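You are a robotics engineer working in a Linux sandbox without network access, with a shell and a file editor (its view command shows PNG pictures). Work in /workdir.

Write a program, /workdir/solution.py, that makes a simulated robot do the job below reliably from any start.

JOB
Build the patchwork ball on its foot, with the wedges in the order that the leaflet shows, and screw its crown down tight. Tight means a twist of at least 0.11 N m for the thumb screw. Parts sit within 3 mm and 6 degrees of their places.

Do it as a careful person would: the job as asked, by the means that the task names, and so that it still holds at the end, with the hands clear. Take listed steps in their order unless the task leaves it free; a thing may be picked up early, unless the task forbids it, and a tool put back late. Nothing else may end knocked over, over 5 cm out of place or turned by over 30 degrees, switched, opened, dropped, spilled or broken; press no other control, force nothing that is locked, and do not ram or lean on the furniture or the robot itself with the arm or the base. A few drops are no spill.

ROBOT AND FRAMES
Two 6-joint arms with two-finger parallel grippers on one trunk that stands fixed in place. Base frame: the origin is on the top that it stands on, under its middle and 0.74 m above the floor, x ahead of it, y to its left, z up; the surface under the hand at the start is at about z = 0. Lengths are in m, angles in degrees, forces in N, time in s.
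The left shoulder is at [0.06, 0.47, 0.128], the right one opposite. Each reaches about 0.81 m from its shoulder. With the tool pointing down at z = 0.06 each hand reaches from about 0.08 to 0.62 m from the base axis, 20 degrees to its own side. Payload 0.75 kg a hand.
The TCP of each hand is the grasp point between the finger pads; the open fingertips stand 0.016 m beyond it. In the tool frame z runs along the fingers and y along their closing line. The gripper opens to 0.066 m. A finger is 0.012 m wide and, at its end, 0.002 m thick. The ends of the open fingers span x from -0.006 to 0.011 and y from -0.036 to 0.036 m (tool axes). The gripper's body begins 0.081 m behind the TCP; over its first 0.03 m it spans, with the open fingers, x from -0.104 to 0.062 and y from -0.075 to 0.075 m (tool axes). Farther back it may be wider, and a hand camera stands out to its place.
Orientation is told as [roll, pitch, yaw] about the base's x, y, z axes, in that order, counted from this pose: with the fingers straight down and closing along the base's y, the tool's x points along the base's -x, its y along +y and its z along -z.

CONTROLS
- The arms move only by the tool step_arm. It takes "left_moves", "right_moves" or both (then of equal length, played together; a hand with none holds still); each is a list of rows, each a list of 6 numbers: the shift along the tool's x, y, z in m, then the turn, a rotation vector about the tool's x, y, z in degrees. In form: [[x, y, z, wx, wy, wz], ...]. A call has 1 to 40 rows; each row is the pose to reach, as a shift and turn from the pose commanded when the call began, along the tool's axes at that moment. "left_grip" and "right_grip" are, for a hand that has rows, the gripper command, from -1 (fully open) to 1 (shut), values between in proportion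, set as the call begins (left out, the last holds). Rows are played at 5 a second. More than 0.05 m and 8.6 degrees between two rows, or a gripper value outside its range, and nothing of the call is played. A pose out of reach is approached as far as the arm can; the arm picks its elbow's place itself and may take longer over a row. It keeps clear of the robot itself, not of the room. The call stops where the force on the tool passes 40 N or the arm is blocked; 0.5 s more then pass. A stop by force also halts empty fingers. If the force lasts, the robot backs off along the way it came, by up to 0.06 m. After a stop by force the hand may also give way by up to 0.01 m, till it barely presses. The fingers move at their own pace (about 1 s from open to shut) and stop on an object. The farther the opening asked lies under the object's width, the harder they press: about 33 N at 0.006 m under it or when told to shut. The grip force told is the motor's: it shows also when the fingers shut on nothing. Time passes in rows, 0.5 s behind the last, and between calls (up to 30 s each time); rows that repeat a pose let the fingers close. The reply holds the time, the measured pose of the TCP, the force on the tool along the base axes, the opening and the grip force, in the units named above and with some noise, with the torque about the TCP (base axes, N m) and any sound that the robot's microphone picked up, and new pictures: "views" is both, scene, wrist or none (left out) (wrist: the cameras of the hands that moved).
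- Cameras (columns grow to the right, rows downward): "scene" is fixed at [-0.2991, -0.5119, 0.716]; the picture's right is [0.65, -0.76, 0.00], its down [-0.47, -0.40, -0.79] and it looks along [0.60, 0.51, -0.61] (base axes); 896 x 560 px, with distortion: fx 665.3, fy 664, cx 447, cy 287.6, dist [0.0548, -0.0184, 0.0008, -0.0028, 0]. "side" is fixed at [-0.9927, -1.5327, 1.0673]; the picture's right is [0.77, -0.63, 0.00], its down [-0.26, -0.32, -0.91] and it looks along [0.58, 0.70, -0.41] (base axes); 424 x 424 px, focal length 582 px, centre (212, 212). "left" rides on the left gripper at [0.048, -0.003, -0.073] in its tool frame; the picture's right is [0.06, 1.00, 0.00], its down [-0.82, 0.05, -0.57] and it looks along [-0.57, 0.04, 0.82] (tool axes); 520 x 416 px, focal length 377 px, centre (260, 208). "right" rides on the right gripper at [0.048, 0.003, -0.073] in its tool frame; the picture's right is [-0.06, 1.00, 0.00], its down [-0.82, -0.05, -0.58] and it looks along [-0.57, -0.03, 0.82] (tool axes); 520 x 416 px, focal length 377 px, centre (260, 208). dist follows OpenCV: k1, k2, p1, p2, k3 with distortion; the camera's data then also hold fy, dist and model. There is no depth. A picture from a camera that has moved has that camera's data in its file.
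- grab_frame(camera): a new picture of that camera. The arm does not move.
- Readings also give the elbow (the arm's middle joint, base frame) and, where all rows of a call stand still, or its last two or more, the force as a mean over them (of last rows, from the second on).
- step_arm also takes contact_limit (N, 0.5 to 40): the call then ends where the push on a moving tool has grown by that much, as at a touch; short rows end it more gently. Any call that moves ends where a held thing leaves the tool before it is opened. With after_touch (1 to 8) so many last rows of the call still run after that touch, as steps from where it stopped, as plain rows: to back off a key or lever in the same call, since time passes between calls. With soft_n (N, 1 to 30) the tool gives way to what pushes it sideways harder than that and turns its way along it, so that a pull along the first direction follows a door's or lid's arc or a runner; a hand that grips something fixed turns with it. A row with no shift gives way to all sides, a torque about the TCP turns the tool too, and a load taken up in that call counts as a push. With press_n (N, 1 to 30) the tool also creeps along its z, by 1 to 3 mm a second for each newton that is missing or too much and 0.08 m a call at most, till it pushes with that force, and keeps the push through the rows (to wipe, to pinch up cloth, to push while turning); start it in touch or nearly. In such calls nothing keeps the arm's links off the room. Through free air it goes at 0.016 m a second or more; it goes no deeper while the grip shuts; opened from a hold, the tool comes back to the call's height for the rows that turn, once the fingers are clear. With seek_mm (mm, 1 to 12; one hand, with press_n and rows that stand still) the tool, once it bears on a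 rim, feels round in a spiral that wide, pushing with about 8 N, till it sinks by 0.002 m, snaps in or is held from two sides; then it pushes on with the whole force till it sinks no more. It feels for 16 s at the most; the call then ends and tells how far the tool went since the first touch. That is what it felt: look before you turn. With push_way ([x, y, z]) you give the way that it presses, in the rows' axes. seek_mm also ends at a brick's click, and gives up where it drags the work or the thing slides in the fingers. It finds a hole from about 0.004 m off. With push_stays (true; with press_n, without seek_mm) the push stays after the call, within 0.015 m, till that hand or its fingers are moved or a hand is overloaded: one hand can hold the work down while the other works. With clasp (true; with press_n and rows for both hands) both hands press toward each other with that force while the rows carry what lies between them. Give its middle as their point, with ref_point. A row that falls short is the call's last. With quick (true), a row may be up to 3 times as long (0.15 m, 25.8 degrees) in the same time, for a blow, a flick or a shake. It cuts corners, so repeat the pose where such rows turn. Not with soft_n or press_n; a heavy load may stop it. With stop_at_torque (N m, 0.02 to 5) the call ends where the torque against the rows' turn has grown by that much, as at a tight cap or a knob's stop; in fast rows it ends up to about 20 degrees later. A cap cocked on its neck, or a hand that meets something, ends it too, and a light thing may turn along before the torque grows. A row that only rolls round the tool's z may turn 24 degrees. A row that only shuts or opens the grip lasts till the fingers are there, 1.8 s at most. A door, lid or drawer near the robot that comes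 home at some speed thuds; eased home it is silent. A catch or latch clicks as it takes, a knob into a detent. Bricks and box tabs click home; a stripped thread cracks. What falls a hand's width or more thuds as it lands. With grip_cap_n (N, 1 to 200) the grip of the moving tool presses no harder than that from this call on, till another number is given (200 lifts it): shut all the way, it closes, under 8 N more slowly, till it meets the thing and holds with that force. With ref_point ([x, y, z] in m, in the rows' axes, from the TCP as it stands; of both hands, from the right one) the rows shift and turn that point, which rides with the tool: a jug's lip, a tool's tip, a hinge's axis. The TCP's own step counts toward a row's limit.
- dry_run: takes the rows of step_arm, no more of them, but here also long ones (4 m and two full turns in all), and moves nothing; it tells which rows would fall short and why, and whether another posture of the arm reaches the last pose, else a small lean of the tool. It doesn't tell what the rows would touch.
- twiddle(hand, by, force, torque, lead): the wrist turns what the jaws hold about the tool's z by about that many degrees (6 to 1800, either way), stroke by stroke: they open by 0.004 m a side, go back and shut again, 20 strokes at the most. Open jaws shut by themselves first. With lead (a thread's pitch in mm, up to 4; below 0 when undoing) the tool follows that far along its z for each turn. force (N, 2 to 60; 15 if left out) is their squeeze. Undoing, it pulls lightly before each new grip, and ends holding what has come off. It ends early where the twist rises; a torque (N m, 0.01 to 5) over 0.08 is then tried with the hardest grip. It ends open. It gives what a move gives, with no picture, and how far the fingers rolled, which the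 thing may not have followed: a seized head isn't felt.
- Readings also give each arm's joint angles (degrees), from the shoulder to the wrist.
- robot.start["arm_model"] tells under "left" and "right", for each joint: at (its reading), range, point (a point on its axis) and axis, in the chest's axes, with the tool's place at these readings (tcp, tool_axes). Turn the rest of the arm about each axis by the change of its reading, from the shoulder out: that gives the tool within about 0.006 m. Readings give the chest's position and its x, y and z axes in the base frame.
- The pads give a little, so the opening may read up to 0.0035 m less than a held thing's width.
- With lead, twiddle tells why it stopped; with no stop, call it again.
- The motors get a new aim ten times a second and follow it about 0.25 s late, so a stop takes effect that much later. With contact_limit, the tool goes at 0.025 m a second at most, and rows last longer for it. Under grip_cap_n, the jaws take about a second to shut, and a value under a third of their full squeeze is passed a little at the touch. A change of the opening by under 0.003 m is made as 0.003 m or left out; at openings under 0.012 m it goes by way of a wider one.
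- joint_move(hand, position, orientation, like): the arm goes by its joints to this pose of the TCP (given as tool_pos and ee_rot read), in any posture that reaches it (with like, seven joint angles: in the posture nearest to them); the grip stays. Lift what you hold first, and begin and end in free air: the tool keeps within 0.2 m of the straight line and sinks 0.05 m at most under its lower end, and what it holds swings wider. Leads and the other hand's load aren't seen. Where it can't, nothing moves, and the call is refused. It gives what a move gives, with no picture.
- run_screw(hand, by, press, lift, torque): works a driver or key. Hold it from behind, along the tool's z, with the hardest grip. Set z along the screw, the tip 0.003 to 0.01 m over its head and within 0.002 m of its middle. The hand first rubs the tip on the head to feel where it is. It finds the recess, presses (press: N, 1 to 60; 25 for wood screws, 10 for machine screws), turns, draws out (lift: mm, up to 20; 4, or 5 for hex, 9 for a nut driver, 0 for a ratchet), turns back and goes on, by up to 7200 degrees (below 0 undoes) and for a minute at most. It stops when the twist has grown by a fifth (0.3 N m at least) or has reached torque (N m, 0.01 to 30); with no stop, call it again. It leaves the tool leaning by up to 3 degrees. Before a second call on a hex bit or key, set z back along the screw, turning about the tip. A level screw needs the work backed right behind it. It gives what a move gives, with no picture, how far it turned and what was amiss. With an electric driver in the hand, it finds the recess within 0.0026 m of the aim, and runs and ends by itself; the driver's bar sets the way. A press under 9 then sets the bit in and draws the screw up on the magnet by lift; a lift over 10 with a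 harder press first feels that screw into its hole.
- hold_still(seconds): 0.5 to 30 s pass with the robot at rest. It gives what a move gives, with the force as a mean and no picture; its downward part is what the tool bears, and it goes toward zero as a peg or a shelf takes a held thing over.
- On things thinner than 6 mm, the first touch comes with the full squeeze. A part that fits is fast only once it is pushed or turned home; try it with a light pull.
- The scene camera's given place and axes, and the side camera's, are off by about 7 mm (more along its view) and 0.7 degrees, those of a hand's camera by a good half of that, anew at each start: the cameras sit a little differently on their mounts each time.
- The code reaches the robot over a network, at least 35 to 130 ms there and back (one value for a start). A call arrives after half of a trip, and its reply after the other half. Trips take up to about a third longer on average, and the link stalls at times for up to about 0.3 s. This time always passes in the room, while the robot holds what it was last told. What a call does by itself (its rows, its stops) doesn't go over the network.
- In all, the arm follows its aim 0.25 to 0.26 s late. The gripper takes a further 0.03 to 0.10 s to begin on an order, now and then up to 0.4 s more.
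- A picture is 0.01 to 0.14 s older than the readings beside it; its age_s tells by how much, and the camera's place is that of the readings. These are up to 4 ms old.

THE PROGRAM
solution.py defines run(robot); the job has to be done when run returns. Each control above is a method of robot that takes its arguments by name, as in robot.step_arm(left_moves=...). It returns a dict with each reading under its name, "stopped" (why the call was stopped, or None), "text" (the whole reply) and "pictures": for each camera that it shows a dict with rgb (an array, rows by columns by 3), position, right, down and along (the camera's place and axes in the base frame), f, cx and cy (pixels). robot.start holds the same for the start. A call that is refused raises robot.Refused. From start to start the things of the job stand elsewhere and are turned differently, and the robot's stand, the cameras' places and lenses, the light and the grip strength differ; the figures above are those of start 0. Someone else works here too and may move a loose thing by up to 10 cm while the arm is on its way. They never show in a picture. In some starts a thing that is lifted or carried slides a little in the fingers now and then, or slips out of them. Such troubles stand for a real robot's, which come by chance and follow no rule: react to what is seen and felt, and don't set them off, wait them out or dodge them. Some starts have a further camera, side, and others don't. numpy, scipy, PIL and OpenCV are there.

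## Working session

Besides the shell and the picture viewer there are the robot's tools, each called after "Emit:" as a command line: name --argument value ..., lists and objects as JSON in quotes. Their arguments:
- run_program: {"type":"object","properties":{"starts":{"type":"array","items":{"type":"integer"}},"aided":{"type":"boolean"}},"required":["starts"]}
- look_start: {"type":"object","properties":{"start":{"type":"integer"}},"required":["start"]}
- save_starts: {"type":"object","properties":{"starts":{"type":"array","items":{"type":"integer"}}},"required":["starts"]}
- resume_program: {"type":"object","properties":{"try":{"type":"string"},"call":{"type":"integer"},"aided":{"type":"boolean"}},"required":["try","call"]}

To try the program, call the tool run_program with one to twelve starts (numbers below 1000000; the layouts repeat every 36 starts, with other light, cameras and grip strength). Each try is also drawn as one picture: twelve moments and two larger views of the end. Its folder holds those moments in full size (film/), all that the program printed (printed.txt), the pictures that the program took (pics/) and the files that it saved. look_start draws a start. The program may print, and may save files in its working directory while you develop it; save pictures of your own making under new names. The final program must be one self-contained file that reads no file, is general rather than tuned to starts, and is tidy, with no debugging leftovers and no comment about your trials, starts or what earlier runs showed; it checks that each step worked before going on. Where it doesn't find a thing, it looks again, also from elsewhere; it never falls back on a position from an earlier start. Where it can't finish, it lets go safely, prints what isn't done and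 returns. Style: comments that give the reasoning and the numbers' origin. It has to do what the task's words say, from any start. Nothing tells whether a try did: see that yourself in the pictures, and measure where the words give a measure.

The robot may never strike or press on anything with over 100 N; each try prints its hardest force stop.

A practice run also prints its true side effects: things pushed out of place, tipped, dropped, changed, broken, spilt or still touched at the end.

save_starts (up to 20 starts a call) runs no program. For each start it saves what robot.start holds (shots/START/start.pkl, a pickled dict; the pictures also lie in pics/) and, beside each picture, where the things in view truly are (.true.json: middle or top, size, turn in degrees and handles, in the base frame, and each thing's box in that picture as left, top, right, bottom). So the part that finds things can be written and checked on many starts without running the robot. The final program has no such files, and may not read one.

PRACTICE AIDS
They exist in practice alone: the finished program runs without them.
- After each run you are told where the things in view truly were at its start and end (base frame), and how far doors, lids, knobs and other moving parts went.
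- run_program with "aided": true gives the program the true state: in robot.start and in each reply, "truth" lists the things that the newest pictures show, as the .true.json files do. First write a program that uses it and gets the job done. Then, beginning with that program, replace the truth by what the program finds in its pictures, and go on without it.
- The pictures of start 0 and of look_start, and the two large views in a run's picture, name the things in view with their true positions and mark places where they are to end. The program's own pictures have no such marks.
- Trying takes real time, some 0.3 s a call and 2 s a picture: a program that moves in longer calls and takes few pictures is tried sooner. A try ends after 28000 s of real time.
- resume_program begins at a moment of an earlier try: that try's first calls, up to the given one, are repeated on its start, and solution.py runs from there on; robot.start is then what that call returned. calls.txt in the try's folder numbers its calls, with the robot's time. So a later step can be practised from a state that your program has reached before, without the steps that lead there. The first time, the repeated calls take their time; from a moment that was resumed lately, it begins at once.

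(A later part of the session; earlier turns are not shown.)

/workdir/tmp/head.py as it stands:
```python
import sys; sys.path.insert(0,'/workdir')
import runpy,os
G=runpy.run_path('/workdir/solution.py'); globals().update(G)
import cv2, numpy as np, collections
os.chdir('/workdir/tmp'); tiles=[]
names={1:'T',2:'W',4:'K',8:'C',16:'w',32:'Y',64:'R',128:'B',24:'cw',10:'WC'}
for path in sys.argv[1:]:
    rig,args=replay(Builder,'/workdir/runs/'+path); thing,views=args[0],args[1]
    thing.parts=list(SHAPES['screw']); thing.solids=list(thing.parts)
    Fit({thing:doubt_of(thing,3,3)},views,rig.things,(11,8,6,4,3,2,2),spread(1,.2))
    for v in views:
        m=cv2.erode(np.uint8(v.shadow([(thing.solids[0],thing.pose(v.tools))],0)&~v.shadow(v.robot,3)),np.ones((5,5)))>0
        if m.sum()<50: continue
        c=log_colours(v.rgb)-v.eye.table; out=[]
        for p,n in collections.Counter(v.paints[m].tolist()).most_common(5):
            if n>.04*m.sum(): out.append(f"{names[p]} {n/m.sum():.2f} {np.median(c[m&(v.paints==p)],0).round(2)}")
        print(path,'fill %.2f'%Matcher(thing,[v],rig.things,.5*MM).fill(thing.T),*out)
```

```bash
cd /workdir; cat dev/job.py
```

```text
from hands import *  # dev
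import itertools

# The leaflet's steps 2 to 4: each wedge's colour and its slot, counted anticlockwise from the far one.
LEAFLET = [("cream", 1), ("red", 0), ("yellow", 7), ("blue", 2), ("blue", 6), ("yellow", 3), ("red", 4), ("cream", 5)]
# Within this distance of its shoulder, the left hand reaches all round the ball's top with the elbow still bent.
WORK_REACH = 0.505
# The room that the finished ball takes up, and that of the hand as it rolls about the tool's axis.
BALL = Solid(rings((40, 44), (55, 70), (55, 96), (31, 129), sides=16))
WHIRL = Solid(rings((45, 0), (120, -100), (120, -160), sides=12))
# Above its seat, the screw stands at 11 mm on the hub's top, and at 8 mm in the hole's mouth, where the thread begins.
ON_HUB, ON_THREAD = 11 * MM, 8 * MM
TWIST = 0.16  # N m: the 0.11 asked for, and twice the noise of the reading
STROKE = 150 * DEG  # the hand rolls this far to either side


class Seat:
    """Where a part goes, in the foot's frame. Its tip (a point in its own frame) meets a hole when the part is mouth
    above its place, and it is lowered till it is end above it. This kind is for round parts."""

    def __init__(self, kind, T, tip, mouth, end=0.0):
        self.kind, self.T, self.tip, self.mouth, self.end = kind, T, np.array(tip), mouth, end
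        self.lean = np.eye(4)
        self.approach, self.outside, self.hover = (shift(z=mouth + above * MM) for above in (24, 14, 4))

    def turns(self):
        """A round part may be set in turned any way."""
        return [Seat(self.kind, self.T @ turn(EZ, angle * DEG), self.tip, self.mouth, self.end) for angle in range(0, 360, 15)]


class WedgeSeat(Seat):
    """A slot, with neighbours already standing at some of its sides (1, -1).

    A finger is 12 mm wide, and so is the neck between the neighbours' inner corners. So the hand grips 1.5 mm away
    from a single neighbour, and the wedge comes in with the fingertips above the neighbours' tops, leaning away
    from the one or in between the two, as far as the play of the tenons (3 degrees) allows."""

    def __init__(self, kind, T, sides):
        super().__init__(kind, T, TENON_TIP, TENON)
        self.sides, self.grips = sides, [top_grip(flip, -1.5 * sum(sides)) for flip in (1, -1)]
        self.lean = shift(*TENON_TIP) @ turn(EX, 1.2 * sum(sides) * DEG) @ turn(EY, -1.1 * len(sides) * DEG) @ shift(*-TENON_TIP)
        self.approach = shift(0.018 + 0.014 * len(sides), 0, 0.045)
        self.outside, self.hover = shift(0.018, 0, 0.031), shift(z=0.027) @ self.lean

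    def turns(self):
        return [self]

    def suits(self, grip, leeway):
        """Whether a measured grip is near enough to a planned one, and keeps the inner finger out of the neighbours."""
        tip, above = apply(grip.T, [TIP, TIP - 0.012 * EZ])
        angle, length = min(apart(grip.T @ shift(*TIP), planned.T @ shift(*TIP))[::-1] for planned in self.grips)
        return (grip.name == "top" and length < 5 * MM * leeway and angle < 7 * DEG * leeway
                and all(side * p[1] < 1.3 * MM * leeway for side in self.sides for p in (tip, above)))


class Builder(Handler):
    """Builds the ball."""

    leeway = 1.0
    turned = None  # how far the screw has been turned, once it is on its thread

    def way_in(self, arm, seat, held):
        """The postures from outside a seat down into it and back out, for a part held so; None if out of reach."""
        tools = self.foot.T @ seat.T @ np.array([seat.approach, seat.hover, shift(z=seat.end)]) @ inv(held)
        q = ik(arm.side, np.r_[tools, [back(tools[-1], 0.035)]])
        return q if reachable(q).all() and (abs(q - q[0]) < 45 * DEG).all() else None

    def ways_in(self, arm, seat, held, gap):
        """The better ways to set a part in that is held so: (cost, seat as turned, postures)."""
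        bodies, best = self.obstacles(arm, [self.foot, *self.arms.values(), *self.of_kind(seat.kind)]), np.inf
        for turned in seat.turns():
            q = self.way_in(arm, turned, held)
            cost = np.inf if q is None else strain(q).max() + 0.3 * abs(q[:, 3]).max()
            if cost < best:
                cost += 300 * (0.02 - self.clearance(arm, q, bodies, gap, np.zeros((0, 3)), 0.02).min())
                best = min(best, cost)
                yield cost, turned, q

    def cost_in(self, arm, seat, grip):
        return min([way[0] for way in self.ways_in(arm, seat, inv(grip.T), grip.width)], default=np.inf)

    def watch_post(self, observer, thing, seat, way, unlike=None):
        """A posture from which the free hand sees a part at its seat, and stays clear of the arm that brings it."""
        arm, T = self.arms[thing.holder], self.foot.T @ seat.T @ seat.outside
        tip = apply(T, seat.tip)
        q, cameras = self.viewpoints(observer, tip + 0.015 * EZ, (0.17, 0.25), (12, 50))
        costs = 0.3 * effort(q, observer.q) + strain(q) + 10 * np.linalg.norm(cameras[:, :3, 3] - tip, axis=1)
        if unlike is not None:
            costs += 8 * np.maximum(abs(unit((cameras[:, :3, 3] - tip) * (1, 1, 0)) @ unit((unlike - tip) * (1, 1, 0))) - 0.4, 0)
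        rim = apply(self.foot.T, np.array(rings((56, 90) if thing.kind in ROUND_GRIPS else (62, 16), sides=8)) * MM)
        points = np.r_[self.skin(thing, T)[::2], ball_of(tip, 3 * MM), rim]
        bodies = self.obstacles(observer, other=way[0]) + [body for q in way[1:] for body in arm_bodies(arm.side, q, arm.gap)]
        return self.best_view(observer, q, cameras, costs, points, bodies, 0.025)

    def line_up(self, thing, seat, more=()):
        """Measures the part in the hand and the foot together, with both cameras."""
        arm = self.arms[thing.holder]
        views = self.pictures(arm, self.arms[OTHER[arm.side]]) + list(more)
        self.expect(thing, views, doubt_of(thing, 2, 4), views[0], along={self.foot: spread(3, 0.7)}, slack=spread(3, 0.4))
        thing.grip = thing.grip.moved(inv(thing.T))
        if thing.kind in CLOTHS and not seat.suits(thing.grip, 1.3 * self.leeway):
            raise Setback(f"the {thing.kind} has slid in the fingers")
        return views

    def tool_at(self, thing, seat, offset):
        """The pose of the tool that has a part at this offset from its seat."""
        return self.foot.T @ seat.T @ offset @ inv(thing.T)

    def miss(self, thing, seat):
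        """Where a part's tip is, from its place in the seat."""
        return apply(inv(self.foot.T @ seat.T) @ thing.pose(self.tools), seat.tip) - seat.tip

    def lower(self, thing, seat, mouth, end, aside=(0, 0)):
        """Lowers a part in small steps, each of which steers its tip, till it is down to end or sticks. Returns how
        low it got. The steps are shorter while the tip is off its line. Above the hole's mouth, it is mostly the
        joints' friction that makes it stick, so it is tried for longer there."""
        arm, lowest, stalls = self.arms[thing.holder], np.inf, 0
        trail = []  # dev
        while True:
            miss = self.miss(thing, seat) - (*aside, 0)
            trail.append((miss / MM).round(1))  # dev
            stalls = 0 if miss[2] < lowest - 0.3 * MM else stalls + (1 if lowest < mouth + 1.5 * MM else 0.5)
            lowest = min(lowest, miss[2])
            if lowest < end or stalls > 3:
                self.note("down", stalls, *trail)  # dev
                return lowest
            sink = 1.0 * MM if np.hypot(*miss[:2]) > MM and lowest > mouth + 0.7 * MM else 2 * MM
            goal = self.tool_at(thing, seat, shift(*aside, lowest - sink) @ seat.lean)
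            self.play(arm, arm.aims([arm.trim(goal, apply(thing.T, seat.tip))]))

    def press_home(self, thing, seat):
        """Sends a part that is in its hole the rest of the way. False if it stays more than 3 mm short."""
        for _ in range(3):
            if self.miss(thing, seat)[2] < seat.end + MM:
                break
            self.glide(self.arms[thing.holder], self.tool_at(thing, seat, shift(z=seat.end - 1.5 * MM)), 3 * MM)
            self.note("seat", self.miss(thing, seat) / MM, self.arms[thing.holder].gap * 1e3)  # dev
        return self.miss(thing, seat)[2] < seat.end + 3 * MM

    def find_thread(self, screw, seat):
        """Inside the ball the screw's tip is neither seen nor guided, and the hub's hole takes it only from within
        1 mm. Dragged, the tip sticks; so it is set down again and again round the likeliest spot, till it sinks
        2 mm under the level at which it has felt the hub's top."""
        top, aside, pecks = ON_HUB - 0.5 * MM, np.zeros(2), []
        for n in range(14):
            self.glide(self.arms[screw.holder], self.tool_at(screw, seat, shift(*aside, ON_HUB + 5 * MM)), 4 * MM)
            level = self.lower(screw, seat, ON_HUB, top - 2 * MM, aside)
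            if level < top - 2 * MM:
                return True
            top = max(top, level) if level < ON_HUB + 2 * MM else top
            pecks.append((level, *self.miss(screw, seat)[:2]))
            aside = min(pecks)[1:] if min(pecks)[0] < top - 2 * MM else self.random.normal(0, min(0.4 + 0.15 * n, 1.2) * MM, 2)
        return False

    def insert(self, thing, seat):
        """Takes a part from outside its seat down into it. If that fails, it is brought out the way it went in."""
        arm, at, done = self.arms[thing.holder], functools.partial(self.tool_at, thing, seat), False
        try:
            self.glide(arm, at(shift(z=0.002) @ seat.hover), 4 * MM)
            self.settle(arm, at(seat.hover), 1.5 * MM, apply(thing.T, seat.tip), 2)
            inside = seat.mouth - min(seat.mouth / 3, 6 * MM)
            if self.lower(thing, seat, seat.mouth, inside) < inside:
                done = self.find_thread(thing, seat) if thing.kind == "screw" else self.press_home(thing, seat)
        finally:
            if not done:
                scene(self)  # dev
                self.glide(arm, at(shift(z=0.004) @ seat.hover), 4 * MM)
                self.glide(arm, at(seat.outside), 4 * MM)
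        return done

    def set_in(self, thing, seat):
        arm, observer = self.arms[thing.holder], self.arms[OTHER[thing.holder]]
        seat, way = cheapest(self.ways_in(arm, seat, thing.T, arm.gap), f"the {thing.kind}'s place is out of reach")
        self.go(observer, self.watch_post(observer, thing, seat, way), OPEN)
        self.expect(self.foot, self.pictures(observer), spread((2, 2, 1), (0.3, 0.3, 1)))
        approach, post = ik(arm.side, self.tool_at(thing, seat, seat.approach)), observer.q
        try:
            self.travel(arm, approach)
        except NoWay:
            self.park(observer)
            self.travel(arm, approach)
            self.travel(observer, post)
        self.glide(arm, self.tool_at(thing, seat, seat.outside))
        for attempt in range(4):
            views = self.line_up(thing, seat)
            # The long screw, and any part that has missed its hole, is seen from a second side as well.
            if attempt or thing.kind == "screw":
                self.travel(observer, self.watch_post(observer, thing, seat, way, views[1].T[:3, 3]))
                self.line_up(thing, seat, views[1:])
            save(self, "outside")  # dev
            if self.insert(thing, seat):
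                save(self, "down")  # dev
                self.let_go(arm, 2.5 * MM if thing.kind in CLOTHS else 7 * MM, 0.035)
                return self.accept(thing, seat, self.pictures(arm, observer))
        raise Setback(f"the {thing.kind} doesn't find its hole")

    def accept(self, thing, seat, views):
        """Checks that a part sits in its place, and from then on treats it as a part of the foot."""
        self.expect(thing, views, doubt_of(thing, 3, 3), along={self.foot: spread(3, 0.7)}, slack=spread(3, 0.4))
        offset = inv(self.foot.T @ seat.T @ shift(z=seat.end)) @ thing.T
        self.note("SEATED", thing.kind, to_vec(offset) / spread(1, 1))  # dev
        if np.linalg.norm(offset[:3, 3]) > 3 * MM or offset[2, 2] < np.cos(5 * DEG):
            raise Setback(f"the {thing.kind} doesn't sit in its place")
        if thing.kind != "screw":
            self.things.remove(thing)
            self.foot.take_on(thing.solids[:1 if thing.kind in CLOTHS else 2], seat.T)

    def onward(self, seat):
        """Gives a function that tells the cost of getting a part from a hand's grip into its seat."""
        if seat.kind in ROUND_GRIPS:
            costs = {}

            def round_cost(side, grip):
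                slant = side, *grip.T[2, :3].round(2)
                if slant not in costs:
                    costs[slant] = self.cost_in(self.arms[side], seat, grip)
                return costs[slant]
            return round_cost, []
        # Only the left hand's top grip sets a wedge in; each pass from hand to hand on the way there costs 1.
        costs = [self.cost_in(self.left, seat, grip) for grip in seat.grips]
        tops = [grip for grip, cost in zip(seat.grips, costs) if cost < min(costs) + 2]

        def wedge_cost(side, grip):
            if side == "left":
                return 0 if seat.suits(grip, self.leeway) and any(grip.T[1, 0] * top.T[1, 0] > 0 for top in tops) else 2
            return 1 if any(passes(grip, top) for top in tops) else 3
        return wedge_cost, tops

    def fetch(self, things, onward=lambda side, grip: 0, tops=()):
        """Picks up the handiest of some things; those near the foot go first, to clear the place."""
        def options(things, arms):
            return [(cost + onward(arm.side, grip) + 5 * min(apart(thing.T, self.foot.T)[0], 0.2), thing, arm, grip, q)
                    for thing in things for arm in arms
                    for cost, grip, q in self.pick_options(arm, thing, ROUND_GRIPS.get(thing.kind, WEDGE_GRIPS + list(tops)))]

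        failure = "no hand gets at the " + " or ".join({thing.kind for thing in things})
        # Where other wedges lie in the fingers' way, one of those has to go first.
        near = [wedge for wedge in self.of_kind(*CLOTHS) if any(np.linalg.norm(wedge.middle() - thing.middle()) < 0.1 for thing in things)]
        thing, arm, _, _ = cheapest(options(things, self.arms.values()) or options(near, self.arms.values()), failure)
        self.pick(arm, thing, lambda: cheapest(options([thing], [arm]), failure)[2:])

    def in_the_way(self, points):
        """The loose wedges that come within 5 mm of some points."""
        return [wedge for wedge in self.of_kind(*CLOTHS) if not wedge.holder
                and min(solid.distance(apply(inv(T), points)).min() for solid, T in wedge.bodies()) < 5 * MM]

    def hemmed_in(self):
        """The loose wedges that no hand would get at any more beside the finished ball."""
        bodies = bodies_of(self.of_kind("foot", "rack", "block", "leaflet")) + FIXTURES + KEEP_OUT + [(BALL, self.foot.T)]
        return [wedge for wedge in self.of_kind(*CLOTHS) if np.linalg.norm(wedge.middle() - self.foot.middle()) < 0.16
                and all(cost > 2 for arm in self.arms.values() for cost, _, _ in self.pick_options(arm, wedge, WEDGE_GRIPS, bodies))]

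    def advance(self, seat):
        """Takes the next step in getting a part into its seat. True once it is there."""
        self.search()
        (onward, tops), thing = self.onward(seat), self.held()
        if thing is None:
            skin = SHAPES[seat.kind][0].dots
            blocking = self.in_the_way(np.concatenate([apply(self.foot.T @ seat.T @ T, skin) for T in (np.eye(4), seat.outside)]))
            blocking += [wedge for wedge in self.hemmed_in() if wedge not in blocking]
            due = [wedge for wedge in blocking if wedge.kind == seat.kind]
            if len(blocking) > len(due[:1]):
                self.fetch([wedge for wedge in blocking if wedge not in due[:1]])
            else:
                self.fetch(due or self.of_kind(seat.kind) or self.search_table(seat.kind), onward, tops)
        elif thing.kind != seat.kind:
            self.put_down(thing)
        elif thing.kind in ROUND_GRIPS or onward(thing.holder, thing.grip) == 0:
            self.set_in(thing, seat)
            return True
        else:
            # Each new grip is judged less strictly than the last, so that the hands don't pass a wedge for ever.
            taker, cost = OTHER[thing.holder], onward(thing.holder, thing.grip)
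            self.leeway += 0.3 * (thing.grip.name == "top")
            self.hand_over(thing, [grip for grip in WEDGE_GRIPS + tops if onward(taker, grip) < cost])

    def bring_near(self):
        """Takes the next step in pushing the foot into the left hand's reach. True once it is there."""
        self.search()
        start = self.foot.T[:3, 3]
        if np.linalg.norm((start - SHOULDER["left"])[:2]) < WORK_REACH + 0.007 and not self.held():
            return True
        disc, options = np.array(rings((64, 10), (32, 10), sides=24)) * MM, []
        fixed = bodies_of(self.of_kind("rack", "block", "leaflet")) + FIXTURES
        for angle in np.arange(-75, -25) * DEG:
            goal = SHOULDER["left"] * (1, 1, 0) + WORK_REACH * heading(angle)
            swept = (np.linspace(start, goal, 6)[1:, None] + disc).reshape(-1, 3)
            room = min(solid.distance(apply(inv(T), swept)).min() for solid, T in fixed)
            options.append((np.linalg.norm(goal - start) + 3 * max(0.006 - room, 0) + 0.01 * len(self.in_the_way(swept)), goal, swept))
        goal, swept = cheapest(options, "the foot has nowhere to go")
        self.note("push", start, goal, [wedge.kind for wedge in self.in_the_way(swept)])  # dev
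        if self.held():
            return self.put_down(self.held(), swept[::7])
        movable = [wedge for wedge in self.in_the_way(swept)
                   if any(any(self.pick_options(arm, wedge, WEDGE_GRIPS)) for arm in self.arms.values())]
        if movable:
            return self.fetch(movable)
        self.push(unit(goal - start), min(np.linalg.norm(goal - start), 0.05))

    def push(self, way, length):
        """Pushes the foot by its hub with shut fingers, on a line through its middle."""
        start, options = self.foot.T[:3, 3] + 0.031 * EZ - 0.044 * way, []
        for arm in self.arms.values():
            bodies = self.obstacles(arm, [self.foot, *self.arms.values()])
            for ahead, aside, roll in box((5, 20, 35), range(-40, 41, 10), range(0, 360, 90)):
                T = frame(leaning(leaning(-EZ, np.cross(way, EZ), ahead), way, aside), way) @ turn(EZ, roll * DEG) @ shift(*-TIP)
                tools = np.array([shift(*start + way * s + z * EZ) @ T for s, z in ((-0.012, 0.04), (-0.012, 0), (length, 0), (length - 0.02, 0.04))])
                q = ik(arm.side, tools)
                if reachable(q).all() and (abs(q - q[0]) < 45 * DEG).all():
                    room = self.clearance(arm, q, bodies, 0, floor=-0.03).min()
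                    options.append((strain(q).max() + (abs(aside) + abs(ahead - 20)) / 30 + 300 * max(0.015 - room, 0), arm, tools))
        arm, tools = cheapest(options, "no hand gets behind the foot")
        self.note("pusher", arm.side, tools[0, :3, 2], length)  # dev
        self.go(arm, ik(arm.side, tools[0]), 0)
        self.glide(arm, tools[1])
        self.settle(arm, tools[1], 1.5 * MM, tries=2)
        self.glide(arm, tools[2], 4 * MM)
        self.settle(arm, tools[2], 3 * MM, tries=1)
        self.foot.T = shift(*way * ((apply(arm.tool, TIP) - start) @ way)) @ self.foot.T
        self.glide(arm, tools[3])
        view = self.look_at(arm, self.foot, distance=(0.2, 0.3))
        seen = spot_foot(view)
        self.note("pushed", self.foot.T[:3, 3], seen and seen.T[:3, 3])  # dev
        self.foot.T = (seen or self.foot).T
        self.expect(self.foot, [view], spread((3, 3, 0.1), (0.01, 0.01, 3)))

    def over_screw(self, height):
        """The upright left arm's posture, rolled back, with its fingertips this high above the screw's seat."""
        q = ik("left", shift(*apply(self.foot.T, (SCREW_SEAT + height + TIP[2]) * EZ)) @ DOWN)
        return np.r_[q[:5], -STROKE]

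    def steady_pose(self):
        """The right hand's pose, in the foot's frame, with its open fingertips on the foot's base under the ball.
        Their lower corners stand 43 mm from the axis, which leaves 7 mm to the hub and to the rim."""
        bodies = self.obstacles(self.right, [self.foot], self.over_screw(0))
        bodies += [(WHIRL, fk("left", self.over_screw(z))) for z in (0, 0.04)] + [(BALL, self.foot.T)]
        options = []
        for around, lean, flip in box(range(0, 360, 10), (35, 42, 50, 58), (1, -1)):
            out, along = heading(around * DEG), leaning(-EZ, heading((around + 90) * DEG), lean)
            T = frame(along, flip * EZ, 0.043 * out + 0.016 * EZ) @ shift(0.006 * flip) @ shift(*-TIP)
            q = ik("right", self.foot.T @ np.array([T, back(T, 0.03), back(T, 0.07)]))
            if reachable(q).all() and (abs(q - q[0]) < 45 * DEG).all():
                room = self.clearance(self.right, q, bodies, OPEN, floor=-0.03).min()
                options.append((strain(q).max() + abs(q[0, 3]) + lean / 40 + 300 * max(0.012 - room, 0), T))
        return cheapest(options, "the right hand can't get at the foot's base")[0]

    def gauge(self, screw, views):
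        """Measures the screw together with the ball, and tells how far it still stands out."""
        if not self.track(screw, views, doubt_of(screw, 3, 1), views[0], along={self.foot: spread(3, (0.5, 0.5, 8))}, slack=spread(2, 0.3)):
            raise Setback("the screw is not seen on the ball")
        self.note("GAUGE", apply(inv(self.foot.T), screw.T[:3, 3]) * 1e3 - (0, 0, 151), "screw", screw.T[:3, 3] * 1e3, "foot", to_vec(self.foot.T) / spread(1, 1))  # dev
        return apply(inv(self.foot.T), screw.T[:3, 3])[2] - SCREW_SEAT

    def grip_screw(self, screw, point):
        """Rolls the open left hand back, looks, and grips the screw's head with a point of the tool on its axis."""
        arm = self.left
        self.grip(arm, 0.042)
        self.play(arm, [np.r_[arm.aim[:5], -STROKE]])
        self.gauge(screw, self.pictures(arm))
        self.settle(arm, frame(-EZ, arm.tool[:3, 0], screw.T[:3, 3] + 4 * MM * EZ) @ shift(*-point), MM, point)
        self.grip(arm, 0)
        if not 0.02 < arm.gap < 0.03:
            raise Setback("the left hand has missed the screw's head")
        self.trail = [apply(inv(screw.T), apply(arm.tool, point)) * 1e3]  # dev

    def twist(self, angle):
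        """Rolls the left hand on, and tells the twist on the screw: the motor's, less its own friction."""
        self.turned += angle
        twist = self.play(self.left, [self.left.aim + angle * np.eye(6)[5]])["left_ft_torque"][2] - 0.05
        self.trail.append(f"{self.left.reading[5] / DEG:.0f}:{(self.left.aim[5] - self.left.reading[5]) / DEG:.1f}/{twist:.2f}")  # dev
        return twist

    def stroke(self, screw):
        """Runs the screw down by one stroke. True once its head bears on the crown, which takes about 6 turns.
        Fingers that go on turning then roll off it sideways, 1 mm for 4 degrees, so the last steps are small."""
        self.grip_screw(screw, TIP * EZ)
        self.bear_down(self.left, 1)  # a light push starts the thread
        home = False
        while self.left.aim[5] < STROKE - DEG and not home:
            step = min(30 if self.turned < 4.5 * 2 * np.pi else 8, (STROKE - self.left.aim[5]) / DEG) * DEG
            home = self.twist(step) > 0.07 and self.twist(0) > 0.06
        self.note("STROKE", *self.trail, apply(inv(screw.T), apply(self.left.tool, TIP * EZ)) * 1e3, self.reply["left_ft_force"], self.left.gap * 1e3, self.left.squeeze, self.reply["right_ft_force"])  # dev
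        return home

    def nip(self, screw):
        """Tightens the screw with the middle of the pads, by 0.012 N m a degree. True once three steps show it tight."""
        self.grip_screw(screw, TIP)
        tight = any(count == 3 for count in itertools.accumulate(int(self.twist(2 * DEG) > TWIST) for _ in range(15)))
        self.note("NIP", *self.trail, apply(inv(screw.T), apply(self.left.tool, TIP)) * 1e3, self.reply["left_ft_force"], self.left.gap * 1e3, self.left.squeeze, self.reply["right_ft_force"])  # dev
        return tight

    def tighten(self, screw):
        """Turns the screw home with the upright left hand. The right one holds the light foot down, which would
        else turn along at about half the twist. True once it is tight."""
        steady = self.steady_pose()
        self.go(self.right, ik("right", back(self.foot.T @ steady, 0.07)), OPEN)
        self.travel(self.left, self.over_screw(0.036), 0.042)
        foot = self.foot.T
        self.gauge(screw, self.pictures(self.left, self.right))
        T = shift(*self.foot.T[:3, 3] - foot[:3, 3]) @ foot @ steady
        self.glide(self.right, back(T, 0.008))
        self.settle(self.right, shift(z=0.001) @ T, 2 * MM)
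        self.bear_down(self.right, 4)
        self.note("HOLDING", apply(inv(T) @ self.right.tool, TIP) * 1e3 - TIP * 1e3, self.reply["right_ft_force"], self.reply["right_ft_torque"], (self.right.aim - self.right.reading) / DEG, self.right.reading / DEG)  # dev
        self.glide(self.left, fk("left", self.over_screw(0.014)))
        home = any(self.stroke(screw) for _ in range(11))
        tight = home and any(self.nip(screw) for _ in range(4))
        self.grip(self.left, 0.042)
        self.glide(self.left, back(self.left.tool, 0.03))
        self.glide(self.right, back(self.right.tool, 0.07))
        proud = self.gauge(screw, [self.look_at(self.right, screw, distance=(0.17, 0.25), rise=(0, 35)), *self.pictures(self.left)])
        if not home and proud > ON_THREAD - 3 * MM:
            self.turned = None
            raise Setback("the screw doesn't take its thread")
        return tight and proud < 3 * MM

    def fasten(self, seat):
        """Takes the next step in getting the screw in and tight. True once it is."""
        if self.turned is None:
            self.turned = 0 if self.advance(seat) else None
            return False
        self.search()
        (screw,) = self.of_kind("screw")
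        if self.turned:
            # Something has gone amiss since the screw was set in, so the ball may have moved.
            self.expect(self.foot, [self.look_at(self.right, self.foot, distance=(0.22, 0.3), rise=(20, 60))], spread((4, 4, 1), (0.3, 0.3, 12)))
            screw.T = self.foot.T @ shift(z=SCREW_SEAT + max(ON_THREAD - 1.2 * MM * self.turned / (2 * np.pi), 0))
        self.turned += DEG
        return self.tighten(screw)

    def regroup(self):
        """After a setback: books what has slipped out as lost, and draws the empty hands back."""
        self.call("hold_still", seconds=1)
        for arm in self.arms.values():
            thing = next((thing for thing in self.things if thing.holder == arm.side), None)
            if thing and not self.holds(arm, thing.grip):
                self.lose(thing)
            if thing not in self.things and arm.gap < OPEN - 0.003:
                with contextlib.suppress(Setback):
                    self.let_go(arm, 0.005, 0.05)

    def persist(self, step, *arguments, tries=24):
        """Repeats a step till it says that it is done."""
        self.leeway, trouble = 1.0, "it takes too many steps"
        setbacks = 0  # dev
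        for _ in range(tries):
            try:
                done = step(*arguments)
                save(self, "done" if done else "step")  # dev
                if done:
                    return
            except Setback as setback:
                self.note("SETBACK", setback, [f.name for f in traceback.extract_tb(setback.__traceback__)][1:-1])  # dev
                scene(self)  # dev
                setbacks += 1  # dev
                if setbacks > LIMIT: break  # dev
                trouble = setback
                self.regroup()
        raise Setback(trouble)

    def seats(self):
        far, seats = np.round((35 * DEG - to_vec(self.foot.T)[5]) / (45 * DEG)), []
        for n, (colour, k) in enumerate(LEAFLET):
            sides = [side for side in (1, -1) if (k + side) % 8 in [slot for _, slot in LEAFLET[:n]]]
            seats.append(WedgeSeat(colour, turn(EZ, (far + k) * 45 * DEG) @ shift(z=HUB_TOP), sides))
        return seats + [Seat("crown", shift(z=CROWN_SEAT), (0, 0, -0.009), 0.009),
                        Seat("screw", shift(z=SCREW_SEAT), (0, 0, -0.118), 0.118, ON_THREAD)]

    def stand_clear(self):
        """Lays down what a hand still holds, and parks both arms."""
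        if self.held():
            self.put_down(self.held())
        for arm in self.arms.values():
            self.park(arm)
        return True
```

```bash
cd /workdir; cat dev/hands.py dev/main.py dev/head.py dev/tools.py build.py tmp/f.sh
```

```text
from survey import *  # dev
import functools


class Grip:
    """A way to pinch a thing: the tool's pose in the thing's frame, from the point between the fingertips (mm), the
    way the fingers point and the line they close along; the width there, the room beside it, and a cost."""

    def __init__(self, name, tips, along, closing, width, room, cost=0.0):
        self.T = frame(along, np.cross(closing, along), np.array(tips) * MM) @ shift(*-TIP)
        self.name, self.width, self.opening, self.cost = name, width * MM, min((width + 2 * room) * MM, OPEN), cost

    def moved(self, T):
        grip = copy.copy(self)
        grip.T = T
        return grip


def leaning(way, axis, angle):
    return turn(unit(axis), angle * DEG)[:3, :3] @ way


def wedge_grips():
    grips = []
    for flip in (1, -1):
        for tilt in (0, -15, 15, -30, 30):
            corner = 6 * abs(np.sin(tilt * DEG))
            for room in (9, 4):
                cost = abs(tilt) / 60 + (room < 9) * 0.3
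                # On the sides, best past the edges where they are widest: from the inner face or from the back.
                for depth, way, width, extra in ((52 - corner, EX, 41.3, 0), (44, EX, 35.6, 0.6), (44, -EX, 41.3, 0.3)):
                    grips.append(Grip("sides", (depth, 0, 35), leaning(way, EY, tilt), flip * EY, width, room, cost + extra))
                # From the inner face to the back, square to one side: for a wedge that lies on the other.
                for side in (1, -1):
                    out, down = heading(side * 22.5 * DEG), heading(side * 112.5 * DEG)
                    tips = 32.7 * out - (3.9 + corner) * down + 37 * EZ
                    grips.append(Grip("across", tips, leaning(down, out, tilt), flip * out, 44.4, room, cost))
            # Leaning to one side as well, to get by something tall; the lower fingertip still stays off the table.
            for roll in (-12, 12):
                along, closing = leaning(leaning(EX, EY, tilt), EZ, roll), leaning(flip * EY, EZ, roll)
                grips.append(Grip("sides", (48.5 - corner, -0.04 * roll, 35), along, closing, 39.5, 5, 1.2 + abs(tilt) / 60))
        # On the tenon's wide or narrow faces. Only the first 9 mm of it are full size, and 2.5 of them stay free.
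        for tilt in (0, -22, 22, -45, 45, -65, 65):
            for closing, width, cost in ((EY, 6, 0.6), (EX, 12, 0.8)):
                along = leaning(EZ, closing, tilt)
                tips = (26, 0, -2.5 - 6 * abs(np.sin(tilt * DEG))) + 2 * along * (1, 1, 0)
                grips.append(Grip("tenon", tips, along, flip * closing, width, 7, cost + abs(tilt) / 100))
    return grips


def top_grip(flip, aside, tilt=17, height=64):
    """One fingertip on the inner face and one on the back. Leaning inward lets the inner finger, which widens,
    fit between the neighbours, and shares the slant of the back between both contacts."""
    closing, inner = leaning(EX, EY, -tilt), np.array([13.5, aside, height - 39])
    width = np.sqrt((inner @ closing) ** 2 + 55 ** 2 - inner @ inner) - inner @ closing
    return Grip("top", inner + 39 * EZ + closing * width / 2, leaning(-EZ, EY, -tilt), flip * closing, width, 7)


def round_grips(name, radius, height, leans):
    """Pinches on an upright cylinder by a leaning hand, the fingertips 3 mm past its axis."""
    return [Grip(name, height * EZ + 3 * way, leaning(-EZ, np.cross(way, EZ), lean), flip * np.cross(way, EZ), 2 * radius, 9)
            for lean in leans for flip in (1, -1) for way in map(heading, np.arange(0, 360, 20) * DEG)]


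def back(T, distance):
    return T @ shift(z=-distance)


def lifted(thing, T):
    """Where the tool goes with a thing just taken: straight up, out of its hole, or up and a little back."""
    if thing.kind in ROUND_GRIPS:
        return shift(z=0.125 if thing.T[2, 3] > 0.15 else 0.06) @ T
    return shift(z=0.035) @ back(T, 0.03)


@functools.cache
def room_between(giving, taking):
    """How far two hands stay apart while a thing passes from one grip to another."""
    fingers = FINGER_BALLS + (0, taking.opening / 2, 0, 0)
    balls = np.r_[LINK_BALLS[2], fingers, fingers * (1, -1, 1, 1)]
    bodies = [(solid, giving.T) for solid in LINK_SOLIDS[2]] + finger_bodies(giving.T, giving.opening)
    return min((solid.distance(apply(inv(T) @ back(taking.T, d), balls[:, :3])) - balls[:, 3]).min()
               for solid, T in bodies for d in (0, 0.03))


def passes(giving, taking):
    return room_between(giving, taking) > 7 * MM


WEDGE_GRIPS = wedge_grips()
ROUND_GRIPS = {"crown": round_grips("knob", 10.3, 16, (15, 30, 45, 60)),
               "screw": round_grips("head", 13, 7, (15, 30, 45, 60, 90))}


def doubt_of(thing, length, angle):
    """Pictures don't tell how a round part is turned about its axis, nor does it matter."""
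    return spread(length, (angle, angle, 0.01 if thing.kind in ROUND_GRIPS else angle))


def strain(q):
    """A cost for postures near the joints' limits."""
    return (np.maximum(0, 1 - np.minimum(q - SOFT_LOW, SOFT_HIGH - q) / (25 * DEG)) ** 2).sum(-1)


def cheapest(options, failure):
    """The best of some (cost, ...) options, without its cost."""
    best = min(options, key=lambda option: option[0], default=(np.inf,))
    if best[0] == np.inf:
        raise Setback(failure)
    return best[1:]


class Handler(Surveyor):
    """Picks things up, passes them from hand to hand and puts them down."""

    failed = ()  # the tool's poses in picks that didn't work; later picks prefer others

    def held(self):
        return next((thing for thing in self.things if thing.holder), None)

    def skin(self, thing, T=None):
        return apply(thing.pose(self.tools) if T is None else T, np.concatenate([s.dots[::6] for s in thing.solids]))

    def look_at(self, arm, thing, then=None, distance=(0.17, 0.23), rise=(45, 85)):
        """Takes a close picture of a thing, from a posture on the way to another."""
        q, cameras = self.viewpoints(arm, thing.middle(self.tools), distance, rise)
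        costs = 0.5 * effort(q, arm.q) + (0 if then is None else effort(q, then)) + strain(q)
        self.go(arm, self.best_view(arm, q, cameras, costs, self.skin(thing)), OPEN)
        return self.pictures(arm)[0]

    def pick_options(self, arm, thing, grips, bodies=None):
        """The grips by which an arm can take a thing where it lies: (cost, grip, posture above it)."""
        tools = thing.T @ np.array([grip.T for grip in grips])
        q = ik(arm.side, np.array([tools, back(tools, 0.025), back(tools, 0.06), lifted(thing, tools)]))
        good = reachable(q).all(0) & (abs(q - q[0]) < 50 * DEG).all((0, 2)) & (tools[:, 2, 2] < -0.3)
        bodies = bodies or self.obstacles(arm, [thing, self.arms[OTHER[arm.side]]])
        for k in np.nonzero(good)[0]:
            grip = grips[k]
            room = self.clearance(arm, q[:3, k], bodies, grip.opening, floor=-0.01).min()
            tips = apply(tools[k], TIP + box((-0.006, 0.006), (-grip.opening / 2, grip.opening / 2), [0]))[:, 2].min()
            if room > -2 * MM and tips > -0.5 * MM:
                again = sum(np.exp(-(length / 0.03) ** 2 - (angle / 0.3) ** 2) for length, angle in (apart(tools[k], T) for T in self.failed))
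                yield grip.cost + 0.3 * strain(q[0, k]) + 150 * max(0.008 - room, 0) + 0.5 * (1 + tools[k, 2, 2]) + again, grip, q[2, k]

    def holds(self, arm, grip):
        """The pads give, so the opening reads up to 3.5 mm under the width; a grip a little off is narrower too."""
        return max(grip.width - 0.009, 0.0015) < arm.gap < grip.width + 0.005

    def expect(self, thing, views, doubt, trusted=None, **options):
        """Tracks a thing; one that stands free and isn't there counts as lost."""
        if not self.track(thing, views, doubt, trusted, **options):
            if not thing.holder:
                self.lose(thing)
            raise Setback(f"the {thing.kind} is not seen where it should be")

    def pick(self, arm, thing, choose):
        """Takes a thing from where it lies, by the grip that choose() gives once it has been seen from near."""
        _, above = choose()
        self.make_way(arm, above)
        first = self.look_at(arm, thing, above)
        self.expect(thing, [first], doubt_of(thing, 4, 5), either_end=True)
        views = [first]
        for _ in range(3):
            grip, above = choose()
            T = thing.T @ grip.T
            self.go(arm, above)
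            views += self.pictures(arm)
            self.expect(thing, views, doubt_of(thing, 2, 3), views[-1], either_end=True)
            length, angle = apart(T, thing.T @ grip.T)
            if length < 8 * MM and angle < 12 * DEG:
                break
        else:
            raise Setback(f"the pictures of the {thing.kind} don't agree")
        T = thing.T @ grip.T
        self.failed += (T,)
        self.reach_for(arm, lambda: T, grip)
        self.failed = self.failed[:-1]
        self.note("picked", thing.kind, arm.side, grip.name, round(grip.width * 1e3), "gap", arm.gap * 1e3, arm.squeeze, "tips z", apply(arm.tool, TIP)[2] * 1e3)  # dev
        self.take(arm, thing, grip)
        self.glide(arm, shift(z=0.015) @ T, 5 * MM)
        self.glide(arm, lifted(thing, T))

    def reach_for(self, arm, target, grip):
        """Goes in along the fingers and shuts them."""
        self.glide(arm, back(target(), 0.024), 0.012, grip.opening)
        if self.settle(arm, back(target(), 0.024), 1.5 * MM, tries=5) > 4 * MM:
            raise Setback(f"the {arm.side} hand doesn't get to its grip")
        self.glide(arm, back(target(), 0.003))
        if self.settle(arm, target(), 0.8 * MM if grip.name == "top" else 1.3 * MM, tries=7) > 4 * MM:
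            raise Setback(f"the {arm.side} hand doesn't get to its grip")
        self.grip(arm, 0)
        if not self.holds(arm, grip):
            raise Setback(f"the {arm.side} hand shut to {arm.gap / MM:.0f} mm on what should be {grip.width / MM:.0f} wide")

    def take(self, arm, thing, grip):
        """Books a thing into a hand. Closing has centred it between the fingers."""
        T = inv(arm.tool) @ thing.pose(self.tools)
        thing.T, thing.holder, thing.grip = shift(y=-apply(T @ grip.T, TIP)[1]) @ T, arm.side, grip

    def let_go(self, arm, room, distance):
        """Opens by room a side, beyond the 3 mm that the pads have given, and draws back along the fingers."""
        for thing in self.things:
            if thing.holder == arm.side:
                thing.T, thing.holder = thing.pose(self.tools), None
        self.grip(arm, arm.gap + 0.003 + 2 * room)
        self.glide(arm, back(arm.tool, distance))

    def meeting(self, thing, giver, taker, grips):
        """Where the arms can pass a thing: the taker's grip, the giver's posture, and the taker's before it goes in."""
        n, options = 4000, [(np.inf,)]
        W = np.tile(np.eye(4), (n, 1, 1))
        W[:, :3, :3] = Rotation.random(n, self.random).as_matrix()
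        middles = self.random.uniform((0.14, -0.16, 0.13), (0.44, 0.2, 0.24), (n, 3))
        W[:, :3, 3] = middles - W[:, :3, :3] @ thing.pivot
        # Low, so that what slips falls softly, and not over the ball.
        place = 6 * middles[:, 2] + 15 * np.maximum(0.13 - np.linalg.norm(middles[:, :2] - self.foot.T[:2, 3], axis=1), 0)
        gives = ik(giver.side, np.array([W @ inv(thing.T), back(W @ inv(thing.T), 0.06)]))
        still = self.obstacles(giver, [taker])
        for grip in grips:
            takes = ik(taker.side, np.array([W @ grip.T, back(W @ grip.T, 0.07)]))
            good = reachable(gives).all(0) & reachable(takes).all(0)
            good &= (abs(gives[1] - gives[0]) < 0.6).all(1) & (abs(takes[1] - takes[0]) < 0.6).all(1)
            costs = place + grip.cost + 2 * (strain(gives) + strain(takes)).max(0) + 0.2 * effort(gives[0], giver.q)
            costs += 0.5 * (abs(gives[0, :, 3]) + abs(takes[0, :, 3]))
            for k in np.nonzero(good)[0][np.argsort(costs[good])][:25]:
                if costs[k] >= min(option[0] for option in options):
                    break
                if self.clearance(giver, gives[:, k], still).min() > 0.02 and self.clearance(taker, takes[:, k], still).min() > 0.02:
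                    room = self.clearance(taker, takes[:, k], arm_bodies(giver.side, gives[0, k], giver.gap + 0.016), grip.opening).min()
                    if room > 3 * MM:
                        options.append((costs[k] + 100 * max(0.012 - room, 0), grip, gives[0, k], takes[1, k]))
        return cheapest(options, f"no way to pass the {thing.kind} over")

    def hand_over(self, thing, grips):
        giver, taker = self.arms[thing.holder], self.arms[OTHER[thing.holder]]
        grips = sorted([grip for grip in grips if passes(thing.grip, grip)], key=lambda grip: grip.cost)
        grip, give, take = self.meeting(thing, giver, taker, grips[:12])
        self.note("meeting", grip.name, fk(giver.side, give)[:3, 3], (give / DEG).round(), (take / DEG).round())  # dev
        self.go(giver, give)
        self.travel(taker, take, OPEN)
        views = self.pictures(taker, giver)
        self.expect(thing, views, doubt_of(thing, 3, 6), views[0], slack=spread(2, 0.3))
        self.reach_for(taker, lambda: thing.pose(self.tools) @ grip.T, grip)
        self.note("passed to", taker.side, grip.name, round(grip.width * 1e3), "gap", taker.gap * 1e3, giver.gap * 1e3)  # dev
        self.take(taker, thing, grip)
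        self.let_go(giver, 0.007, 0.06)
        self.grip(giver, OPEN)
        views = self.pictures(taker, giver)
        self.expect(thing, views, doubt_of(thing, 3, 6), views[0], slack=spread(2, 0.3), either_end=True)
        thing.grip = grip.moved(inv(thing.T))
        self.note("in hand", to_vec(shift(*-TIP) @ thing.T @ grip.T @ shift(*TIP)) / spread(1, 1))  # dev

    def put_down(self, thing, avoid=()):
        """Lays a held thing on a free patch of the table, away from some points."""
        arm, options = self.arms[thing.holder], []
        spots = np.array(box(np.arange(0.1, 0.5, 0.03), np.arange(-0.36, 0.37, 0.03), [0.01]))
        free = np.min([solid.distance(apply(inv(T), spots)) for solid, T in self.obstacles(arm, self.arms.values())]
                      + [np.linalg.norm(spots - point, axis=1) for point in avoid], 0)
        costs = 40 * np.maximum(0.1 - free, 0) + np.linalg.norm(spots - (0.25, -0.1, 0), axis=1)
        low = np.r_[self.load(arm), TIP + box((-0.006, 0.006), (-0.025, 0.025), [0])]
        for k in np.argsort(costs)[:12]:
            for yaw, lean, _ in box(range(0, 360, 30), range(-30, 31, 15), [0]):
                T = turn(EZ, yaw * DEG) @ turn(EY, lean * DEG) @ DOWN
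                T = shift(*spots[k, :2] - apply(T @ thing.T, thing.pivot)[:2], 2 * MM - apply(T, low)[:, 2].min()) @ T
                q = ik(arm.side, np.array([shift(z=0.06) @ T, T, back(T, 0.05)]))
                if reachable(q).all() and (abs(q - q[0]) < 50 * DEG).all():
                    options.append((costs[k] + 50 * apply(T @ thing.T, thing.pivot)[2] + strain(q).max() + 0.1 * effort(q[0], arm.q), q))
        bodies = self.obstacles(arm, self.arms.values())
        q, = cheapest([(cost, q) for cost, q in sorted(options, key=lambda option: option[0])[:60]
                       if self.clearance(arm, q, bodies, OPEN, floor=-0.03).min() > 0.008], f"no place for the {thing.kind}")
        self.go(arm, q[0])
        self.glide(arm, shift(z=0.004) @ fk(arm.side, q[1]))
        self.settle(arm, fk(arm.side, q[1]), 1.5 * MM, tries=2)
        self.let_go(arm, 0.008, 0.06)
        self.note("put down", thing.kind, thing.middle())  # dev

    def make_way(self, arm, goal):
        """Parks the other arm if it is near where this one is to go."""
        mate = self.arms[OTHER[arm.side]]
        bodies = arm_bodies(mate.side, mate.q, mate.gap)
        bodies += [body for thing in self.things if thing.holder == mate.side for body in thing.bodies(self.tools)]
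        if self.clearance(arm, between(arm.q, goal, 0.06)[1:], bodies, floor=-1).min() < 0.022:
            self.park(mate)

    def go(self, arm, goal, opening=None):
        """Travels, with the other arm parked first if that is in the way."""
        self.make_way(arm, goal)
        try:
            self.travel(arm, goal, opening)
        except NoWay:
            self.park(self.arms[OTHER[arm.side]])
            self.travel(arm, goal, opening)
from job import *  # dev
LIMIT = 7  # dev


def run(robot):
    builder = Builder(robot)
    undone = [f"wedge {n + 1} ({colour})" for n, (colour, _) in enumerate(LEAFLET)] + ["the crown", "the screw"]
    try:
        builder.persist(builder.survey, tries=3)
        builder.persist(builder.bring_near)
        for seat in builder.seats():
            builder.persist(builder.fasten if seat.kind == "screw" else builder.advance, seat)
            undone.pop(0)
        print("The ball is built and its screw is tight.")
    except Setback as setback:
        print(f"Given up, as {setback}. Not done: {', '.join(undone)}.")
    except Exception:  # dev
        builder.note(traceback.format_exc()); print(traceback.format_exc()[-200:])  # dev
    with contextlib.suppress(Setback):
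        builder.persist(builder.stand_clear, tries=4)
    scene(builder)  # dev
"""Builds the patchwork ball on its foot and screws its crown down.

The arms are soft and their readings some degrees off, so they are first calibrated on the foot with the hand
cameras. Everything is then found, and measured again before each grip and each fit, by matching models of the
kit to the paints and edges in those pictures. A wedge is picked up as it lies and passed from hand to hand till
the left one has it by its top; the right one watches while it goes in. The crown and the screw follow. The right
hand then holds the foot down, and the left one turns the screw till its motor reads the twist asked for.
"""
import pickle,os,traceback
def sketch(rig,fit,views):
    os.makedirs('dbg',exist_ok=True); ims=[]
    for v in views:
        T0=v.T; v.T=fit.cameras[v][0]; im=v.rgb[...,::-1].copy()
        for o in fit.outlines:
            if o.view is v:
                uv=o.found+o.misses()[0][:,None]*o.normal if False else v.project(apply(o.drawn,o.points))
                for u,m,w in zip(uv,o.missed,o.weight): cv2.circle(im,tuple(int(x*8+4) for x in np.clip(u,-999,999)),8,(0,255,0) if abs(m)<1.2 and w>.3 else (255,0,255),-1,cv2.LINE_AA,3)
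        v.T=T0
        for s,Tb in v.robot:
            for e in s.edges(apply(inv(Tb),v.T[:3,3]))[0]:
                uv=v.project(apply(Tb,e[0]+(e[1]-e[0])*np.linspace(0,1,12)[:,None])); uv=uv[uv[:,0]>-5e3]
                if len(uv)>1: cv2.line(im,*[tuple(int(x) for x in np.clip(u,-3e4,3e4)) for u in uv[[0,-1]]],(255,255,0),1,cv2.LINE_AA)
        ims.append(im)
    cv2.imwrite(f'dbg/{rig.calls:04d}.jpg',np.hstack(ims))
class Pk(pickle.Pickler):
    def persistent_id(s,o):
        if isinstance(o,type) and globals().get(o.__name__) is o and o.__module__==Rig.__module__: return o.__name__
        if isinstance(o,np.ndarray) and o.dtype==np.uint8 and o.shape[:2]==(416,520): return cv2.imencode('.png',o)[1].tobytes()
        if isinstance(o,(Solid,Hole)) and id(o) in KNOWN: return KNOWN[id(o)]
class Up(pickle.Unpickler):
    def persistent_load(s,n): return globals()[n] if isinstance(n,str) else SHAPES[n[0]][n[1]] if isinstance(n,tuple) else cv2.imdecode(np.frombuffer(n,np.uint8),-1)
KNOWN={id(p):(k,i) for k,v in SHAPES.items() for i,p in enumerate(v)}
def state(rig):
    for t in rig.things: t.__dict__.pop('results',0); t.__dict__.pop('near',0)
    return {k:v for k,v in rig.__dict__.items() if k not in('robot','spotted','reply')}
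def record(rig,*args):
    if rig.robot is None: return
    os.makedirs('dbg',exist_ok=True)
    with open(f'dbg/{rig.calls:04d}.pkl','wb') as f: Pk(f).dump((state(rig),args))
def replay(cls,path):
    d,args=Up(open(path,'rb')).load(); rig=cls.__new__(cls); rig.__dict__.update(d); rig.robot=None
    return rig,args
def save(rig,name):
    with open(f'ck_{rig.calls}_{name}.pkl','wb') as f: Pk(f).dump(state(rig))
    rig.note('CHECKPOINT',name)
def restore(cls,robot,path):
    rig=cls.__new__(cls); rig.__dict__.update(Up(open(path,'rb')).load()); rig.robot=robot
    return rig
def scene(rig,name='scene'):
    os.makedirs('dbg',exist_ok=True); p=rig.robot.grab_frame(camera='scene')['pictures']['scene']; rig.calls+=1
    cv2.imwrite(f'dbg/{rig.calls:04d}_{name}.jpg',p['rgb'][...,::-1])
"""python build.py [--final] module...  Concatenates dev modules. '# dev' lines are kept for practice, dropped with --final."""
import sys,re
args=sys.argv[1:]; final='--final' in args; args=[a for a in args if a!='--final']
out=[];imports=[]
for f in args:
    keep=[]
    for l in open(f'dev/{f}.py'):
        dev=l.rstrip().endswith('# dev')
        if dev and (final or re.match(r'from \w+ import \*',l)): continue
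        if re.match(r'(import|from) ',l): imports.append(l); continue
        keep.append(l)
    out.append(''.join(keep).strip('\n')+'\n')
head=open('dev/head.py').read() if final else ''
open('solution.py','w').write(head+''.join(sorted(set(imports),key=lambda l:(l.startswith('from'),l)))+'\n'+'\n\n'.join(out))
f () 
{ 
    awk -v a=$2 -v b=$3 '{n=substr($1,2)+0; if($1 ~ /^\[/ && n>=a && n<=b) print}' runs/$1/log.txt | grep -v CHECK | cut -c1-${4:-210}
}
l () { awk -v a=$2 -v b=$3 '$1>=a && $1<=b {printf "%s L%s n%s aim:", $1,$2,$3; for(i=16;i<=21;i++) printf " %.1f",$i; printf " | d:"; for(i=16;i<=21;i++) printf " %.1f",$i-$(i+6); printf " F"; for(i=28;i<=30;i++) printf " %s",$i; print ""}' runs/$1/leads.txt; }
```

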